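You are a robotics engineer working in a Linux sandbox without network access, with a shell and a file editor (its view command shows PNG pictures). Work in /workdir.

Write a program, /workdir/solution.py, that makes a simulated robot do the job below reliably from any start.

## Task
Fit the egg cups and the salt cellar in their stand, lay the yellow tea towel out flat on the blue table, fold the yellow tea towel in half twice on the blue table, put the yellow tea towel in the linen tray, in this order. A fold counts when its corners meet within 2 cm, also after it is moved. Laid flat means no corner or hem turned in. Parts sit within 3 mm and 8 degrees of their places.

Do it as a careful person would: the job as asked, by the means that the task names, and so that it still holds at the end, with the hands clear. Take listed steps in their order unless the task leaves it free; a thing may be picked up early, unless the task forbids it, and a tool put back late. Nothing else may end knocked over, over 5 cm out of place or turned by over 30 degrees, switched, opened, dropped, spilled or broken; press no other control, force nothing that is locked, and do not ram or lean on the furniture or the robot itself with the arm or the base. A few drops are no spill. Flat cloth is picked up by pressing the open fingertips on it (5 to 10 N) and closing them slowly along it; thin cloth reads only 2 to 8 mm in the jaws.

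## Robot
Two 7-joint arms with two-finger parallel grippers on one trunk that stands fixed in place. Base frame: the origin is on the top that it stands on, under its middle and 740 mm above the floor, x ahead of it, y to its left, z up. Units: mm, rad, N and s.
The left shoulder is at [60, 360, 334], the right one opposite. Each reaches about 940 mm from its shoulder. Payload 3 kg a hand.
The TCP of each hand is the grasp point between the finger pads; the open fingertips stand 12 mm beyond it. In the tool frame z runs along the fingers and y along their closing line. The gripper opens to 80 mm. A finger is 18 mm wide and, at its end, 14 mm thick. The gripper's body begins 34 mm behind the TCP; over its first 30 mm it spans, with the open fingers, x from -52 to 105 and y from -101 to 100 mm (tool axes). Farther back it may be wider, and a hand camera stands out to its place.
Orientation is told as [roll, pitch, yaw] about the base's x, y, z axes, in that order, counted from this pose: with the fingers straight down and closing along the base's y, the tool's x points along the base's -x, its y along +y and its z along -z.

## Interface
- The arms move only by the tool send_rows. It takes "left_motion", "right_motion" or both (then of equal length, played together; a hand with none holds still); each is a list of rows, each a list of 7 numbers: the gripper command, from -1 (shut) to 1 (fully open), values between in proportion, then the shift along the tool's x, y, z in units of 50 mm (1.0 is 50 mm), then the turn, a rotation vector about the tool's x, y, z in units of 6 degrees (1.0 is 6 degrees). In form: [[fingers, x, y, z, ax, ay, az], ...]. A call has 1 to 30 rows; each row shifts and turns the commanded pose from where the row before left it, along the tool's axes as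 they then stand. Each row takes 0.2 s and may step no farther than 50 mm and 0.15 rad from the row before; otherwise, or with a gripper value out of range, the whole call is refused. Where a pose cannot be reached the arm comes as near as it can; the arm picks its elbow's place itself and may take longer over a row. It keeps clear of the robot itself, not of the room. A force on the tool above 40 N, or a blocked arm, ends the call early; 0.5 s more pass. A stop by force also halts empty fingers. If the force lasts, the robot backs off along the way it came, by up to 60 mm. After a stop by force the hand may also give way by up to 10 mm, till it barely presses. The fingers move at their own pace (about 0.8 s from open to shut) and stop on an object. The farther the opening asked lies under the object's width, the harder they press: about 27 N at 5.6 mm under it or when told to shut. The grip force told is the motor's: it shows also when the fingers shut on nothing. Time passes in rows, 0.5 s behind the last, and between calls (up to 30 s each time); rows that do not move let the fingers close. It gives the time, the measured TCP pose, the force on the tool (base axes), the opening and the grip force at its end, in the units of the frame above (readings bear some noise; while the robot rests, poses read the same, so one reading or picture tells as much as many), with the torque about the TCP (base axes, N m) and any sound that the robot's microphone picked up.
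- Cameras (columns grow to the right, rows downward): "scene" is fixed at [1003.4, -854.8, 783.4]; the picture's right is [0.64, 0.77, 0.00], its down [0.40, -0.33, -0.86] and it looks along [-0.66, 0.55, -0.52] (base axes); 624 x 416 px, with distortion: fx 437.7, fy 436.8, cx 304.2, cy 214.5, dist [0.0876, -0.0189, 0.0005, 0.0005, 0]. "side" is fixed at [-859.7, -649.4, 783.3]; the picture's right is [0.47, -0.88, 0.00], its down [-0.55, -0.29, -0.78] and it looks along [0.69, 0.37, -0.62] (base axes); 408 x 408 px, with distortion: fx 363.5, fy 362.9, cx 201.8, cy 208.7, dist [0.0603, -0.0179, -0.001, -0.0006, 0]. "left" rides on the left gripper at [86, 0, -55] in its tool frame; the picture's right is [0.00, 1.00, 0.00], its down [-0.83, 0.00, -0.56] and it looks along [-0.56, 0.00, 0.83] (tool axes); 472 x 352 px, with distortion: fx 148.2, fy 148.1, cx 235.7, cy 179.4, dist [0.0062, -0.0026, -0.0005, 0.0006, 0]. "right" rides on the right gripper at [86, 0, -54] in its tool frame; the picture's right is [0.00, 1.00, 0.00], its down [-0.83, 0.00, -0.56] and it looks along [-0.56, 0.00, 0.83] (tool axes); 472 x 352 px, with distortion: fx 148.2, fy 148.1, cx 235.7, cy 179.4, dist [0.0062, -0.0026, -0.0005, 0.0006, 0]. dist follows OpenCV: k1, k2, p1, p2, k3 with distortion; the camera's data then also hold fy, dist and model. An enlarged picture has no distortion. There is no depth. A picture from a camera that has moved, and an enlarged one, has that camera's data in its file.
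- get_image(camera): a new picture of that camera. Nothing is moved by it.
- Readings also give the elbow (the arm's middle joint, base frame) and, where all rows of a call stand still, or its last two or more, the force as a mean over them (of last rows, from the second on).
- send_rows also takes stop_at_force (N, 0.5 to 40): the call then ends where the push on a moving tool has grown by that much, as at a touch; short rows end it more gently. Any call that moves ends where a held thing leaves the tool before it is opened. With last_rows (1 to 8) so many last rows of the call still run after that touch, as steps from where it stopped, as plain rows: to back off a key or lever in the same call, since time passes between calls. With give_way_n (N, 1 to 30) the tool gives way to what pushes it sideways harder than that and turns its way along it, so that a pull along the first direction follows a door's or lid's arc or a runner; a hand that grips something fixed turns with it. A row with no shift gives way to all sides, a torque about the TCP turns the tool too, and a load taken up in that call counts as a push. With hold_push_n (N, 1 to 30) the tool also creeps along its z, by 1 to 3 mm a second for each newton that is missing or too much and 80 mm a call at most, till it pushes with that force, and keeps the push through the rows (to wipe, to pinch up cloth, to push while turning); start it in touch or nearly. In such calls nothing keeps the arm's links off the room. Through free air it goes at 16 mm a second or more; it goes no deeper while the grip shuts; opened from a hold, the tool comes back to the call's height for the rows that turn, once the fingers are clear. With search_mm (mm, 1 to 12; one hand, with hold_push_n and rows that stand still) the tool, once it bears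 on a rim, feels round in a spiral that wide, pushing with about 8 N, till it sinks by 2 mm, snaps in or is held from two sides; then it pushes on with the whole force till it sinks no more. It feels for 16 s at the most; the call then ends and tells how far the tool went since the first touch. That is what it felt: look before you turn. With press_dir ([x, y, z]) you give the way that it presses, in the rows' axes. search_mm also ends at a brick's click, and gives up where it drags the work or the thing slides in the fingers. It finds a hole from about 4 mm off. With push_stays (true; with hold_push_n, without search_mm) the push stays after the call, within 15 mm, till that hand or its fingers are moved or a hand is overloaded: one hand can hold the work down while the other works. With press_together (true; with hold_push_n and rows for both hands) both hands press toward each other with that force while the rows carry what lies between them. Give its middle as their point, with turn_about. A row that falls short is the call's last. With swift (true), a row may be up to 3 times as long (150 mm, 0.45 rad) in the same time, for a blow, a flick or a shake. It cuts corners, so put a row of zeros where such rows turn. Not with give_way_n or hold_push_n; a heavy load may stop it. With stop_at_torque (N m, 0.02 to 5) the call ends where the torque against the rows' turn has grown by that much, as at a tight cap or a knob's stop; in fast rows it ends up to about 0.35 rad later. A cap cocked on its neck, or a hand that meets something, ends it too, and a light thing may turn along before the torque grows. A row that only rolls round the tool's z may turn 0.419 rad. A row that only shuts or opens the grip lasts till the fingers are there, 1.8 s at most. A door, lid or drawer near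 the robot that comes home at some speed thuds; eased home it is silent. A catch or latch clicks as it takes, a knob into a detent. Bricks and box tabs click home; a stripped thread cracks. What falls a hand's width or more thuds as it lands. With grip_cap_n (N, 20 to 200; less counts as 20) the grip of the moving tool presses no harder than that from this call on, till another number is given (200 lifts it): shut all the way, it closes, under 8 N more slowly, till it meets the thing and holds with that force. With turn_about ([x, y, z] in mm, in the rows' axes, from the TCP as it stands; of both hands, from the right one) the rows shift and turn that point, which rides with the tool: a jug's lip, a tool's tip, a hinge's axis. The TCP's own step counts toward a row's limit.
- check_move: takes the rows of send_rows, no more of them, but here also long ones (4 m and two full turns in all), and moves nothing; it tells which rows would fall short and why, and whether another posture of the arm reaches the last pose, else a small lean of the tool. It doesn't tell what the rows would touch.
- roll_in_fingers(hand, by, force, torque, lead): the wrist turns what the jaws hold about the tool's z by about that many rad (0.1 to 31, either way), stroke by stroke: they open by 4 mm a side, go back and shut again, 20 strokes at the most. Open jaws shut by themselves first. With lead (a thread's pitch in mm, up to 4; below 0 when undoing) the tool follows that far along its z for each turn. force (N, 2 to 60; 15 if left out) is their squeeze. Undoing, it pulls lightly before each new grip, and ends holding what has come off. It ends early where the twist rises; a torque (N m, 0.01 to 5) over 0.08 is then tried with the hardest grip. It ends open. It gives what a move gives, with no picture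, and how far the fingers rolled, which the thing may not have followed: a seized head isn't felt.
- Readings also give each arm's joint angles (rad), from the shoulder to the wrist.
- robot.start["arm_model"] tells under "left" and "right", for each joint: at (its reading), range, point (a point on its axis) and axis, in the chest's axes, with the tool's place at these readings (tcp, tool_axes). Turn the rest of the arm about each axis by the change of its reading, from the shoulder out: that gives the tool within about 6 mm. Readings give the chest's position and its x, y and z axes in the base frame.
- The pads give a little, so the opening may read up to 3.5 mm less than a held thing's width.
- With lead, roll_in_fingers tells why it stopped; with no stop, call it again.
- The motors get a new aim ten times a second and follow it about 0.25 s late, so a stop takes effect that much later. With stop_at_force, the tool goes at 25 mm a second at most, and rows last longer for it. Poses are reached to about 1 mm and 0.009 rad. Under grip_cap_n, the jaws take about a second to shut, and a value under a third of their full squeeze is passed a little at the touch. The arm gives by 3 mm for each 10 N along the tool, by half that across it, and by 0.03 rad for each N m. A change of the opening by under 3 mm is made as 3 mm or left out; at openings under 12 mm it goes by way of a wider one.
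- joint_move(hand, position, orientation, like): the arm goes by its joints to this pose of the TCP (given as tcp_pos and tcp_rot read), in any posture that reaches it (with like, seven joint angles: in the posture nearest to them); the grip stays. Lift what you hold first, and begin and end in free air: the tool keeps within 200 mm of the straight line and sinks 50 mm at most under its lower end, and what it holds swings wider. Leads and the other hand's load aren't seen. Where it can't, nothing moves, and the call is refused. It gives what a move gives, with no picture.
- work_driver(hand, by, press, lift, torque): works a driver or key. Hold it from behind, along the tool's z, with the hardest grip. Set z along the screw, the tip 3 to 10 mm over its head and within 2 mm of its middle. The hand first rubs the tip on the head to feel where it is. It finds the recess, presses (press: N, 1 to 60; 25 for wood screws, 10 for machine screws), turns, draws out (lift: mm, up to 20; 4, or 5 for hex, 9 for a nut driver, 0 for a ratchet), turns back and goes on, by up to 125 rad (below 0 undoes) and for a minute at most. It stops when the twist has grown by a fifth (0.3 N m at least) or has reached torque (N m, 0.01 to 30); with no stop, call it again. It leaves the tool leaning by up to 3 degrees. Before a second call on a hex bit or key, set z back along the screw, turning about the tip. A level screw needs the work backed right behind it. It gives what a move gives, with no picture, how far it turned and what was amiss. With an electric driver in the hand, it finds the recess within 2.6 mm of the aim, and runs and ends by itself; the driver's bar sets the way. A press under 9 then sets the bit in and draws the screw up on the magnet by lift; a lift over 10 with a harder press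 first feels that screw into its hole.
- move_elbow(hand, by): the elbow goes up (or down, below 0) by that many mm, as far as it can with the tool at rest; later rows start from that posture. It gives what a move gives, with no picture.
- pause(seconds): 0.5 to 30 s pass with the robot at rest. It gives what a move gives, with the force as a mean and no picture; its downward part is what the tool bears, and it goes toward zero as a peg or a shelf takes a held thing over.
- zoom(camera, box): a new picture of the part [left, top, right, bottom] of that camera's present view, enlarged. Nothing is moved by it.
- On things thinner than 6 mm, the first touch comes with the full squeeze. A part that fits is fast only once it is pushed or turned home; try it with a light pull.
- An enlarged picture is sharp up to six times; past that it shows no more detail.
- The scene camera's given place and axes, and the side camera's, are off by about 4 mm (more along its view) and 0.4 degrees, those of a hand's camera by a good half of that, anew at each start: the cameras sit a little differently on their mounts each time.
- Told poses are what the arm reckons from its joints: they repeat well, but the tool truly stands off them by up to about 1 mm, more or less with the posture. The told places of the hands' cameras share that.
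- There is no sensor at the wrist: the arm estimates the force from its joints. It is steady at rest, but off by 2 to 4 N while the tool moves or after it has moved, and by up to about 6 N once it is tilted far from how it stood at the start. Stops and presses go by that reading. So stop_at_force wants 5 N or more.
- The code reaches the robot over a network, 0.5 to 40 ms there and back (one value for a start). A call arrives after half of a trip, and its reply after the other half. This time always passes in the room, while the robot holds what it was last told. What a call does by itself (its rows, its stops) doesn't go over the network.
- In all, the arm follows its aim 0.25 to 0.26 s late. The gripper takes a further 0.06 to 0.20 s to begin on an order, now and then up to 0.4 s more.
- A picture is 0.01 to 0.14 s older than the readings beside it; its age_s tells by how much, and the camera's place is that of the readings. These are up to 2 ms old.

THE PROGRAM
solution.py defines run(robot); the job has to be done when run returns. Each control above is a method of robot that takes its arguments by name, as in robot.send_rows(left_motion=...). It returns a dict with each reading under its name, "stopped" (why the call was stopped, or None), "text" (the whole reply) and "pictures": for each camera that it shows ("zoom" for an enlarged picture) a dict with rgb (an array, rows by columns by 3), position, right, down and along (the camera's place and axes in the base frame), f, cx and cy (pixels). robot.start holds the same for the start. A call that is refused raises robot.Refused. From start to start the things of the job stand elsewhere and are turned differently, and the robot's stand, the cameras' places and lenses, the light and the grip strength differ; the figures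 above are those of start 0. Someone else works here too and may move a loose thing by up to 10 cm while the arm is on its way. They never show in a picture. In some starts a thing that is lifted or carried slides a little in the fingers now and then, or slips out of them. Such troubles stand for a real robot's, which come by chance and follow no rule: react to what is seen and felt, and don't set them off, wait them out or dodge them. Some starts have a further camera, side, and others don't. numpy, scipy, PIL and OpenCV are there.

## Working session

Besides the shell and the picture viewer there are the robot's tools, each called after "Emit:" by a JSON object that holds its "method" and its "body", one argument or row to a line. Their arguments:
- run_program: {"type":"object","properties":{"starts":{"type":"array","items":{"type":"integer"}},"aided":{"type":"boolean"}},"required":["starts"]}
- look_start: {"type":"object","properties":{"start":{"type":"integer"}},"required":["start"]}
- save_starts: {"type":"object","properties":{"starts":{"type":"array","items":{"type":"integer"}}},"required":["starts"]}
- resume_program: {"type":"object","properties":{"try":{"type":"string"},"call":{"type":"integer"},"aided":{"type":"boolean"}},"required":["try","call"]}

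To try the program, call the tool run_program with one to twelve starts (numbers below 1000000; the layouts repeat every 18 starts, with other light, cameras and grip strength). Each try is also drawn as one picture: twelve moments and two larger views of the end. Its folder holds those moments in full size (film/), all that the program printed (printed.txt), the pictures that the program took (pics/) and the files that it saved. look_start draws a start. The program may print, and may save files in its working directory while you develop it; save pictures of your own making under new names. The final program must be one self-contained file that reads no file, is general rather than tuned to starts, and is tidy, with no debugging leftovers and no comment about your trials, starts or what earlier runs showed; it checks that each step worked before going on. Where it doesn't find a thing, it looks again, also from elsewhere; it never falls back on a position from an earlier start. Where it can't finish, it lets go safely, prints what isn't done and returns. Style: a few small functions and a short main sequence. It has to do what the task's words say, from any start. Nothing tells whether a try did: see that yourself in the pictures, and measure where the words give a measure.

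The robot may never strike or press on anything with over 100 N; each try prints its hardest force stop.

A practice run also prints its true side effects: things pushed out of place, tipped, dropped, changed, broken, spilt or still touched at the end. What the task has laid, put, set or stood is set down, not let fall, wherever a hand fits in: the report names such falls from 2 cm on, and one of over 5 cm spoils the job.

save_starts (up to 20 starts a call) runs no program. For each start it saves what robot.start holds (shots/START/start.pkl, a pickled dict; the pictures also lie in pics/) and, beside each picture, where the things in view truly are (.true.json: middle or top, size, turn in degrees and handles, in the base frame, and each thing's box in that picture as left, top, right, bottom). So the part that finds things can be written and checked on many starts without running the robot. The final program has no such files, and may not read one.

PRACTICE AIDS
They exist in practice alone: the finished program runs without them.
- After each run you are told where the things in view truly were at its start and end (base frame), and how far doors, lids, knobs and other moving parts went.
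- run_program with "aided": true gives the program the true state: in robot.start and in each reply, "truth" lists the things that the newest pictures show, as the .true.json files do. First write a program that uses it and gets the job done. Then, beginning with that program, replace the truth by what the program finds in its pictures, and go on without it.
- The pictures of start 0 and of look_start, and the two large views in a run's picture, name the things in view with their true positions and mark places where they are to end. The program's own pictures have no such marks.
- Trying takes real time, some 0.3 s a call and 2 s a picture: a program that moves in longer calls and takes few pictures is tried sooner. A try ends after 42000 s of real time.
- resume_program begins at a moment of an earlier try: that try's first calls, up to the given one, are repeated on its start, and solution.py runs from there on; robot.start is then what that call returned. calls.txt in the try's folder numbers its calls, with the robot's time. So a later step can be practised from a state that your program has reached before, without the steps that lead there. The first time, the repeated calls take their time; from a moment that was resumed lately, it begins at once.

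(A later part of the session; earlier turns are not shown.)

View /workdir/dev/v.png

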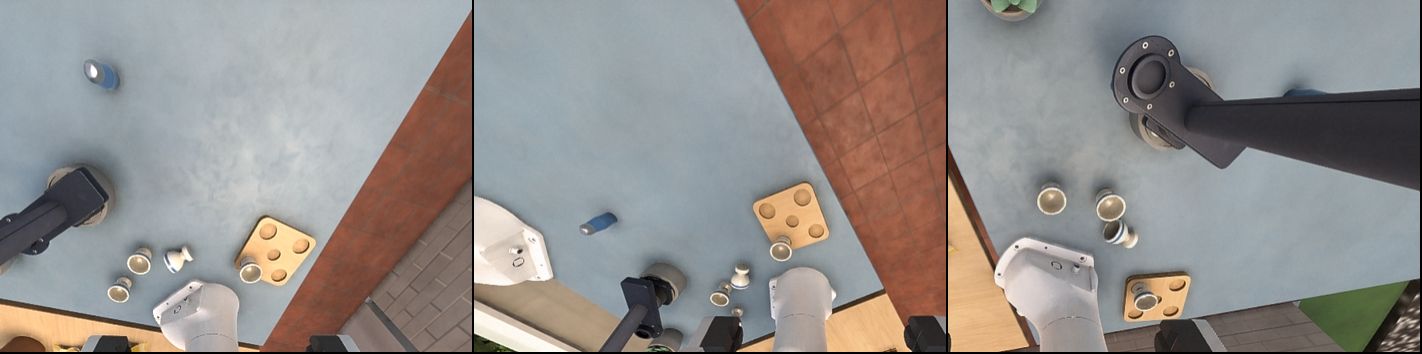

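```bash
cd /workdir/dev; wc parts/*; cat parts/a_motion.py parts/b_arm.py
```

```text
  228  1138  9474 parts/a_motion.py
   99   837  5397 parts/b_arm.py
  130   917  7712 parts/c_vision.py
  127   810  5862 parts/d_table.py
  134   821  6707 parts/e1_reach.py
  131   932  6852 parts/e2_parts.py
  219  1253 10612 parts/e3_fit.py
   66   395  3399 parts/f1_tray.py
  583  3775 29053 parts/f2_towel.py
   72   286  2603 parts/g_main.py
 1789 11164 87671 total
import contextlib
import itertools

import cv2
import numpy as np
from scipy import ndimage, optimize
from scipy.spatial.transform import Rotation

HANDS = ("left", "right")
OTHER = {"left": "right", "right": "left"}
SHOULDER = {"left": np.array([60.0, 360.0, 334.0]), "right": np.array([60.0, -360.0, 334.0])}
SIDE = {"left": 1.0, "right": -1.0}
DOWN = np.diag([-1.0, 1.0, -1.0])
UP = np.array([0.0, 0.0, 1.0])
QUARTERS = np.array([(-1, 1), (1, 1), (1, -1), (-1, -1)], float)


class Trouble(Exception):
    """A step did not work."""


# ---------------------------------------------------------------- geometry

def unit(v):
    v = np.asarray(v, float)
    return v / np.maximum(np.linalg.norm(v, axis=-1, keepdims=True), 1e-9)


def length(v):
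    return np.linalg.norm(v, axis=-1)


def heading(angle):
    return np.stack([np.cos(angle), np.sin(angle)], -1)


def angle_of(v):
    return np.arctan2(v[..., 1], v[..., 0])


def across(v):
    """The vector turned a quarter turn to the left."""
    return np.stack([-v[..., 1], v[..., 0]], -1)


def lifted(xy, z=0.0):
    xy = np.asarray(xy, float)
    return np.concatenate([xy, np.broadcast_to(np.asarray(z, float)[..., None], xy[..., :1].shape)], -1)


def turned(v, angle):
    return np.asarray(v, float) @ np.array([heading(angle), across(heading(angle))])


def lattice(low, high, step):
    return np.dstack(np.meshgrid(*[np.arange(a, b, step) for a, b in zip(low, high)], indexing="ij"))


def wrap(angle, near=0.0, period=2 * np.pi):
    return (angle - near + period / 2) % period + near - period / 2


def pose(xy, z, yaw, lean=(0.0, 0.0)):
    """A hand's pose: the TCP, the heading of its camera, and the way its fingers lean (rad)."""
    return np.array([xy[0], xy[1], z, yaw, lean[0], lean[1]], float)


def shifted(p, dx=0.0, dy=0.0, dz=0.0):
    return p + np.array([dx, dy, dz, 0.0, 0.0, 0.0])


def axes_of(p):
    """The tool's axes, as columns, of one pose or of several."""
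    _, _, _, yaw, lean_x, lean_y = np.reshape(p, (-1, 6)).T
    turn = Rotation.from_rotvec(np.c_[lean_y, -lean_x, 0 * yaw]) * Rotation.from_rotvec(yaw[:, None] * UP)
    return (turn.as_matrix() @ DOWN).reshape(*np.shape(p)[:-1], 3, 3)


def bearing(hand, xy):
    """The direction of a point as seen from an arm's foot."""
    return wrap(angle_of(np.asarray(xy)[..., :2] - SHOULDER[hand][:2]), -0.7)


def wrist_yaw(hand, xy, yaw):
    """The yaw, give or take whole turns, that lies within the wrist's range at that point."""
    return wrap(yaw, bearing(hand, xy) - 0.785 * SIDE[hand])


# ---------------------------------------------------------------- the robot

class Rig:
    """The robot, with the poses and openings that its hands were last told."""

    def __init__(self, robot):
        self.robot = robot
        self.state = robot.start
        self.aim = {h: self.measured(h, bearing(h, self.state[h + "_tcp_pos"]) - 0.785 * SIDE[h]) for h in HANDS}
        self.opening = {h: min(self.width(h), 80.0) if self.width(h) > 15 else 0.0 for h in HANDS}
        self.camera_error = {h: np.zeros(2) for h in HANDS}

    def call(self, name, **arguments):
        try:
            reply = getattr(self.robot, name)(**arguments)
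        except self.robot.Refused as refusal:
            raise Trouble(f"{name} was refused: {refusal}") from refusal
        if "left_tcp_pos" in reply:
            self.state = reply
        return reply

    def measured(self, hand, near=None):
        axes = Rotation.from_euler("xyz", self.state[hand + "_tcp_rot"]).as_matrix() @ DOWN
        lean = unit(axes[:2, 2]) * np.arctan2(length(axes[:2, 2]), -axes[2, 2])
        twist = axes_of(pose((0, 0), 0, 0, lean)).T @ axes
        yaw = wrap(np.arctan2(twist[0, 1], twist[0, 0]), self.aim[hand][3] if near is None else near)
        return np.array([*self.state[hand + "_tcp_pos"], yaw, *lean])

    def width(self, hand):
        return self.state[hand + "_width"]

    def force(self, hand):
        return np.array(self.state[hand + "_wrist_force"])

    def holds(self, hand, force=1.0):
        return self.opening[hand] == 0 and self.width(hand) > 1.2 and self.state[hand + "_grip_force"] > force

    def track(self, paths, step, turn=0.14):
        """The poses, one for each row, by which the hands go through their paths in step with each other."""
        track = {h: [self.aim[h]] for h in paths}
        for goals in zip(*paths.values()):
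            legs = {h: g - track[h][-1] for h, g in zip(paths, goals)}
            count = max(max(length(d[:3]) / step, length(d[3:]) / turn) for d in legs.values())
            shares = np.linspace(0, 1, max(1, int(np.ceil(count - 1e-6))) + 1)[1:, None]
            for h, d in legs.items():
                track[h] += list(track[h][-1] + shares * d)
        return {h: np.array(poses[1:]) for h, poses in track.items()}

    def rows(self, track):
        rows = {}
        for h, poses in track.items():
            poses = np.vstack([self.aim[h], poses])
            axes = axes_of(poses)
            back = axes[:-1].transpose(0, 2, 1)
            shifts = (back @ np.diff(poses[:, :3], axis=0)[..., None])[..., 0] / 50
            turns = Rotation.from_matrix(back @ axes[1:]).as_rotvec() / np.radians(6)
            rows[h + "_motion"] = np.c_[np.full(len(shifts), self.opening[h] / 40 - 1), shifts, turns].tolist()
        return rows

    def misses(self, track):
        """How far the hands are from each row of a track."""
        return np.max([length(poses[:, :3] - self.state[h + "_tcp_pos"]) for h, poses in track.items()], axis=0)

    def move(self, paths, step=48.0, **options):
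        """Takes each hand through its list of poses. Tells why it stopped early, else None."""
        track = self.track(paths, step)
        for first in range(0, len(self.misses(track)), 30):
            part = {h: poses[first:first + 30] for h, poses in track.items()}
            reply = self.call("send_rows", **self.rows(part), **options)
            allowed = 2.5 if any("short" in key or "reach" in key for key in reply) else 9.0
            why = reply["stopped"] or ("a row fell short" if self.misses(part)[-1] > allowed else None)
            for h, poses in part.items():
                self.aim[h] = self.measured(h, (self.aim[h][3] + poses[-1, 3]) / 2) if why else poses[-1]
            if why:
                return why
        return None

    def go(self, paths, step=48.0):
        """Like move, but sees to it that the hands arrive."""
        track = self.track(paths, step)
        for _ in range(5):
            why = self.move(track, step)
            if why and "short" not in why and "left the tool" not in why:
                raise Trouble(why)
            misses = self.misses(track)
            if misses[-1] < 4:
                return
            self.aim.update({h: self.measured(h) for h in track})
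            track = {h: poses[min(misses.argmin() + 1, len(poses) - 1):] for h, poses in track.items()}
        raise Trouble("a hand cannot get to its place")

    def shift(self, hands, dx=0.0, dy=0.0, dz=0.0, step=48.0):
        self.go({h: [shifted(self.aim[h], dx, dy, dz)] for h in hands}, step)

    def rise(self, hands, dz, step=14.0):
        """Lifts hands off what they pressed on; that may take more than one try."""
        goals = {h: [shifted(self.aim[h], dz=dz)] for h in hands}
        if self.move(goals, step) and self.move(goals, step):
            self.go(goals, step)

    def press(self, hands, depth=2.3):
        """Lowers hands in small steps, till the arms give by that much; each millimetre is about 2 N."""
        def given(h):
            return self.measured(h)[2] - self.aim[h][2]

        wanted = {h: depth + np.clip(given(h), -1.0, 0.8) for h in hands}
        for _ in range(12):
            steps = {h: np.clip(wanted[h] - given(h), 0, 1.5) for h in hands}
            if max(steps.values()) < 0.4 or self.move({h: [shifted(self.aim[h], dz=-d)] for h, d in steps.items()}):
                return

    def raise_elbows(self, hands=HANDS):
        """Brings back up the elbows that have swung out to a side."""
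        for h in hands:
            elbow = (self.state[h + "_elbow"] - SHOULDER[h])[:2]
            if abs(across(heading(bearing(h, self.aim[h]))) @ elbow) > 35:
                self.call("move_elbow", hand=h, by=200)

    def jaws(self, openings, drift=None):
        """Takes the fingers through lists of openings; the hands drift by so much for each millimetre of these."""
        rows = {h: [] for h in openings}
        for h, widths in openings.items():
            for width in widths:
                shift = drift[h] * (width - self.opening[h]) if drift else np.zeros(3)
                rows[h].append([float(width) / 40 - 1, *(shift @ axes_of(self.aim[h]) / 50).tolist(), 0, 0, 0])
                self.opening[h], self.aim[h] = float(width), shifted(self.aim[h], *shift)
        why = self.call("send_rows", **{h + "_motion": r for h, r in rows.items()})["stopped"]
        if why:
            self.aim.update({h: self.measured(h) for h in rows})
            self.opening.update({h: min(self.width(h), 80.0) for h in rows if self.state[h + "_grip_force"] < 2})
        return why

    def can(self, paths):
        try:
            return "short" not in self.call("check_move", **self.rows(self.track(paths, 400.0, 1.2)))["text"]
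        except Trouble:
            return False

    def grip(self, hands, opening):
        return self.jaws({h: [opening] for h in hands})


# ---------------------------------------------------------------- the arms' postures

JOINT_LOW = np.array([-2.862, -1.728, -2.862, 0.105, -2.862, -0.576, -3.648])
JOINT_HIGH = np.array([2.862, 1.728, 2.862, 3.037, 2.862, 3.124, 2.077])
UPPER_ARM, FOREARM, KINK, WRIST, HAND = 316.0, 384.0, 82.5, 88.0, 207.0

# Balls that cover the gripper's body, its cameras and its open fingers: tool x, y, z and radius.
HAND_BALLS = np.array([(0, y, -62, 33) for y in (-70, -35, 0, 35, 70)]
                      + [(-34, 0, -52, 24), (88, 0, -56, 26), (50, 0, -80, 20), (0, 0, -115, 46)]
                      + [(0, y, -120, 28) for y in (-62, 62)]
                      + [(0, y, z, 12) for y in (-38, 38) for z in (-22, 0)], float)
# Balls that cover the mast, its bracket and the arms' feet: base x, y, z and radius.
MAST_BALLS = np.array([(10 - 0.21 * z, 0, z, 24) for z in range(130, 1100, 40)]
                      + [(x, 0, 92, 35) for x in (-88, -45, 0, 42)] + [(0, 0, 22, 48)], float)
FOOT_BALLS = np.array([(0, 0, z, 62) for z in (90, 140, 190, 240)]
                      + [(0, 0, 25, 74), (-60, 0, 70, 72), (-90, 50, 0, 55), (-90, -50, 0, 55)], float)


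def dot(a, b):
    return (a * b).sum(-1, keepdims=True)


def postures(hand, poses, last_joint):
    """The joint angles that reach the poses with those angles of the last joint: four ways each, NaN for none."""
    mirror = np.array([1.0, -SIDE[hand], 1.0])
    axes = axes_of(poses)
    q7 = np.asarray(last_joint, float)[:, None, None, None]
    along = (axes[..., 2] * mirror)[..., None, None, None, :]
    out = (-axes[..., 0] * mirror)[..., None, None, None, :] * np.cos(q7) \
        - SIDE[hand] * (axes[..., 1] * mirror)[..., None, None, None, :] * np.sin(q7)
    span = ((poses[..., :3] - SHOULDER[hand]) * mirror)[..., None, None, None, :] - HAND * along - WRIST * out
    upper, lower = np.hypot(UPPER_ARM, KINK), np.hypot(FOREARM, KINK)
    with np.errstate(invalid="ignore"):
        q4 = np.arctan(KINK / UPPER_ARM) + np.arctan(KINK / FOREARM) \
            + np.arccos((dot(span, span) - upper ** 2 - lower ** 2) / (2 * upper * lower))
        ahead = FOREARM + UPPER_ARM * np.cos(q4) + KINK * np.sin(q4)
        q6 = np.arctan2(dot(span, out), dot(span, along)) + np.array([1.0, -1.0])[:, None, None] \
            * np.arccos(ahead / np.hypot(dot(span, out), dot(span, along)))
    fore = along * np.cos(q6) + out * np.sin(q6)
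    under = (span - ahead * fore) / (KINK * np.cos(q4) - KINK - UPPER_ARM * np.sin(q4))
    arm = fore * np.cos(q4) - under * np.sin(q4)
    hinge = np.cross(fore, under)
    knuckle = np.cross(out, along)
    q5 = np.arctan2(dot(np.cross(hinge, knuckle), fore), dot(hinge, knuckle))
    flip = np.array([1.0, -1.0])[:, None]
    q2 = flip * np.arccos(np.clip(arm[..., 2:], -1, 1))
    q1 = np.arctan2(flip * arm[..., 1:2], flip * arm[..., :1])
    pivot = np.concatenate([-np.sin(q1), np.cos(q1), 0 * q1], -1)
    q3 = np.arctan2(dot(np.cross(pivot, hinge), arm), dot(pivot, hinge))
    joints = np.concatenate(np.broadcast_arrays(q1, q2, q3, q4, q5, wrap(q6, 1.3), q7), -1)
    return joints.reshape(*np.shape(poses)[:-1], -1, 7)


def links(hand, joints):
    """An arm in its postures: the TCP, the tool's axes, and balls that cover it from the shoulder to the wrist."""
    q = np.moveaxis(np.asarray(joints, float), -1, 0)[..., None]
    c, s, mirror = np.cos(q), np.sin(q), np.array([1.0, -SIDE[hand], 1.0])
    radial = np.concatenate([c[0], s[0], 0 * c[0]], -1)
    pivot = np.cross(UP, radial)
    arm = UP * c[1] + radial * s[1]
    hinge = pivot * c[2] + np.cross(arm, pivot) * s[2]
    front = np.cross(hinge, arm)
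    fore, under = arm * c[3] + front * s[3], front * c[3] - arm * s[3]
    knuckle = hinge * c[4] + np.cross(fore, hinge) * s[4]
    below = np.cross(knuckle, fore)
    along, out = fore * c[5] + below * s[5], fore * s[5] - below * c[5]
    axes = np.stack([knuckle * s[6] - out * c[6], -SIDE[hand] * (knuckle * c[6] + out * s[6]), along], -1)
    elbow = UPPER_ARM * arm + KINK * front
    wrist = elbow - KINK * under + FOREARM * fore
    flange = wrist + WRIST * out
    centres, radii = zip(
        (70 * pivot, 60), (-70 * pivot, 60), (90 * arm, 58), (160 * arm, 58), (235 * arm + 15 * front, 60),
        (elbow + 52 * hinge, 58), (elbow - 52 * hinge, 58), (wrist - 300 * fore + 15 * under, 60),
        (wrist - 230 * fore, 56), (wrist - 160 * fore + 60 * knuckle, 40), (wrist - 95 * fore + 85 * knuckle, 36),
        (wrist + 75 * knuckle, 54), (wrist, 52), (flange - 35 * along, 48), (flange + 30 * along, 48))
    return ((flange + HAND * along) * mirror + SHOULDER[hand], axes * mirror[:, None],
            lifted(np.stack(centres, -2) * mirror + SHOULDER[hand], radii))


def hand_balls(tcp, axes):
    return lifted(tcp[..., None, :] + HAND_BALLS[:, :3] @ np.swapaxes(axes, -1, -2), HAND_BALLS[:, 3])


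def arm_balls(hand, joints):
    tcp, axes, balls = links(hand, joints)
    return np.concatenate([balls, hand_balls(tcp, axes)], -2)


def gap(balls, others):
    """The least distance between two sets of balls."""
    a, b = balls[..., :3], others[..., :3]
    squared = dot(a, a) + np.swapaxes(dot(b, b), -1, -2) - 2 * a @ np.swapaxes(b, -1, -2)
    return (np.sqrt(np.maximum(squared, 0)) - balls[..., 3:] - np.swapaxes(others[..., 3:], -1, -2)).min((-1, -2))


def foot_balls(hand):
    return FOOT_BALLS + [*SHOULDER[hand][:2], 0.0, 0.0]
```

```bash
cd /workdir/dev; cat e43.py; cat parts/g_main.py; cat build.sh
```

```text
def stack(): c=tc(); return 'G%d x%s y%s z%s'%(max(eval(gaps())),S(c[:,0]),S(c[:,1]),S(c[:,2]))
def edge_pose(table, x, y, z, opening, lean=(-.8,0)):
    xy = table.at((FRONT + x, y))
    p = pose(xy, z, wrist_yaw("right", xy, np.pi / 2 + table.angle), np.array(lean) @ table.axes)
    return shifted(p, *axes_of(p) @ [0.0, opening / 2, -12.0])
def grip_edge(rig, table, y, lean=(-.8,0)):
    hand = "right"
    joints, costs = present_space(rig, table, hand).best_postures(edge_pose(table, 30, y, 90, 80,lean)[None, None])
    if not np.isfinite(costs[0]) or not travel(rig, table, hand, joints[0]): raise Trouble("the right arm cannot get to the table's edge")
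    rig.opening[hand] = 80.0
    rig.go({hand: [edge_pose(table, 62, y, 15, 80,lean)]})
    rig.go({hand: [edge_pose(table, x, y, -38, 80,lean) for x in (50, 10)]}, step=15.0)
    rig.go({hand: [edge_pose(table, 10, y, 5, 80,lean)]}, step=6.0)
    rig.jaws({hand: CLOSING}, {hand: axes_of(rig.aim[hand])[:, 1] / 2})
    check_hold(rig, [hand])
def fold_again(rig,table,patch,V):
    c=patch.corners; rep('patch',S(c))
    along=unit(c[0]-c[3]); way=-across(along); point=patch.brink(c[3]+22*way,along)+9*along
    rig.go({"right": [table.pose("right", (300, c[2,1]-120), 300, np.pi / 2)], "left": [table.pose("left", point, 200, 0.0)]})
    if pinch(rig,table,{'left':(point,along)},42.,layers=2,roll=.09,sweep=-1.): raise Trouble('missed')
    rig.shift(['left'],dz=-22); rep('left',stack())
    grip_edge(rig,table,c[2,1]+18); rep('grips',Dev.n,rig.width('left'),rig.width('right'),stack()); snap(rig,'grip',(330,-120),0,110)
    a={h:np.r_[table.of(rig.aim[h]),rig.aim[h][2]] for h in HANDS}
    b={'left':np.r_[c[0]+(a['left'][:2]-c[3])*[1,-1],22],'right':np.r_[a['right'][0]+c[0,0]-c[3,0]+V.get('dx',0),c[1,1]-18+V.get('dy',0),V.get('z',20)]}
    yaw0=rig.aim['right'][3]; path={h:[] for h in HANDS}; pw=V.get('p',1.4); lean1=np.array(V.get('lean',(-.65,.2)))
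    for u in np.linspace(-1,1,13)[1:]:
        k=(u+1)/2; up=V.get('H',135)*(1-abs(u)**pw)**(1/pw); P={h:a[h]+(b[h]-a[h])*k for h in HANDS}
        path['left'].append(pitched(table.at(P['left'][:2]),P['left'][2]+up*.92,rig.aim['left'][3],0))
        path['right'].append(pose(table.at(P['right'][:2]),P['right'][2]+up,yaw0-np.interp(u,(-1,-.6,.4,1),(0,1.1,1.7,V.get('roll',2.7))),((1-k)*np.array((-.8,0))+k*lean1)@table.axes))
    rig.go({h:p[:6] for h,p in path.items()},24.); rep('top',stack()); snap(rig,'top',(300,30),50,220)
    rig.go({h:p[6:] for h,p in path.items()},24.); rep('laid',stack(),rig.width('right')); snap(rig,'laid',(330,150),0,110)
    rig.jaws({'left':[24.],'right':[V.get('open',16.)]}); rep('open',stack())
    rig.go({'right':[shifted(rig.aim['right'],*np.r_[45*table.axes[0],15])],'left':[shifted(rig.aim['left'],dz=30)]},14.)
    patch=survey(rig,table); rep('F2',stack(),sizes(patch)); snap(rig,'folded',(290,110),0,160)
    return patch
def edge_pair(table,centre,span,z,turn,lean):
    pair=table.pair(centre,span,z,turn); xy=pair['right'][:2]
    pair['right']=pose(xy,z,wrist_yaw('right',xy,table.angle+turn),lean*heading(table.angle+np.pi/2+turn)); return pair
def load_tray(rig,table,patch,V):
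    c=patch.corners; slide_tray(rig, table, (145.0, 420.0, 0.1), (135.0, 415.0, np.pi / 2), (40.0, 380.0, np.pi / 2), np.array((10,70,np.pi/2))); rep('AT',Dev.n,S(c))
    along=unit(c[2]-c[3]); inward=across(along); point=patch.brink(c[3]+22*along,inward)+9*inward
    rig.go({"left": [table.pose("left", point, 200, 0.0)]})
    if pinch(rig,table,{'left':(point,inward)},42.,layers=3,roll=.09,sweep=-1.): raise Trouble('missed')
    rig.shift(['left'],dz=-22); rep('left',stack())
    grip_edge(rig,table,c[2,1]+V.get('in',22)); rep('grips',Dev.n,rig.width('left'),rig.width('right'),stack())
    centre,span,turn=hold(rig,table); span+=2
    follow(rig,[edge_pair(table,centre+d,span,z,turn,l) for d,z,l in(((-5,25),90,.7),((-20,70),225,.5))],30.); rig.raise_elbows(); centre=centre+(-20,70)
    (x,y),angle=table.tray; y-=4; out=np.array([FRONT+55,y])
    follow(rig,[edge_pair(table,centre+(out-centre)*k*k,span,225,turn*(1-k),.5) for k in np.linspace(0,1,7)[1:]],40.); rig.raise_elbows()
    rep('hang',stack(),rig.width('right')); snap(rig,'lhang',(430,70),130,200)
    follow(rig,[edge_pair(table,np.array([a,y]),span,z,0,.4) for a,z in((out[0],93),(FRONT-10,75),(270,55),(190,60))],28.); rep('drawn',stack()); snap(rig,'lover',(250,70),30,220)
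    follow(rig,[edge_pair(table,table.tray[0]+turned((-4.,i),angle),span,z,angle-np.pi/2,.35) for i,z in((-145,75),(-80,85),(20,70),(55,45),(68,30))],20.); rep('laid',stack())
    rig.jaws({'left':[24.],'right':[18.]}); rig.rise(HANDS,100); snap(rig,'loaded',table.tray[0],0,220); rep('LD',stack())
@guarded
def run(robot):
    rig,T=resumed(robot); rig.camera_error=dict(left=np.array([-4.2,.1]),right=np.array([1.7,1.])); V=variant()
    p=survey(rig,T) if tw()['lies_open']>.8 else towel_on_table(rig,T)
    if tw()['lies_open']>.8: p=fold_once(rig,T,p); rep('AT',Dev.n,S(tc()))
    p=fold_again(rig,T,p,V)
    if V.get('load'): load_tray(rig,T,p,V)


# ---------------------------------------------------------------- the job

ROUNDS = 8


def find_towel(rig, table, attempt):
    """The towel on the blue table, fetched there if need be, and the way in which to look for a corner of it."""
    try:
        patch = survey(rig, table)
        if patch.area > 12000:
            folded = min(patch.misfit(TOWEL / 2), patch.misfit(ONCE_FOLDED)) < 30
            return patch, (1.0, -1.0) if folded else heading(2.4 * attempt - 1.6)
    except Trouble:
        pass
    rest(rig, table, "left")
    fetch_towel(rig, table)
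    return survey(rig, table), (1.0, 0.25)


def drop_towel(rig, table):
    """Puts down what the hands hold of the towel, in the middle of the table, and lifts them."""
    held = [h for h in HANDS if rig.holds(h)]
    for h in set(HANDS) - set(held):
        with contextlib.suppress(Trouble):
            rig.grip([h], 40.0)
            rig.rise([h], max(0.0, 160 - rig.aim[h][2]), 24.0)
            if held:
                rest(rig, table, h)
    if held:
        with contextlib.suppress(Trouble):
            lift(rig, table, held, 300)
            for x, z in ((200.0, 330), (90.0, 120)):
                pair = table.pair(np.array([x, MIDDLE]), min(hold(rig, table)[1], 300) if len(held) > 1 else 0, z)
                rig.go({h: [pair[h]] for h in held}, 36.0)
        with contextlib.suppress(Trouble):
            let_go(rig, table, held)
        rig.grip(held, 40.0)


def put_towel_away(rig, table):
    """Lays the towel out, folds it twice and puts it in the tray; if anything goes wrong, it begins again."""
    for attempt in range(ROUNDS):
        try:
            if attempt:
                empty_tray(rig, table)
            slide_tray(rig, table, TRAY_ASIDE)
            patch = fold_once(rig, table, flatten(rig, table, *find_towel(rig, table, attempt)))
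            load_tray(rig, table, fold_again(rig, table, patch))
            return check_tray(rig, table)
        except Trouble as trouble:
            print("Beginning again with the towel, because", trouble)
            drop_towel(rig, table)
    raise Trouble("the towel is not folded and in the tray")


def run(robot):
    rig = Rig(robot)
    table = find_table(rig)
    try:
        fill_stand(rig, table)
        see_tray(rig, table)
        home = np.r_[table.tray]
        try:
            put_towel_away(rig, table)
        finally:
            slide_tray(rig, table, (160.0, 280.0, home[2]), home)
        check_tray(rig, table)
    except Trouble as trouble:
        print("The job is not done:", trouble)
        drop_towel(rig, table)
#!/bin/bash
cd /workdir/dev; cat parts/*.py devlib.py "$@" > ../solution.py; python3 -m py_compile ../solution.py; date
```

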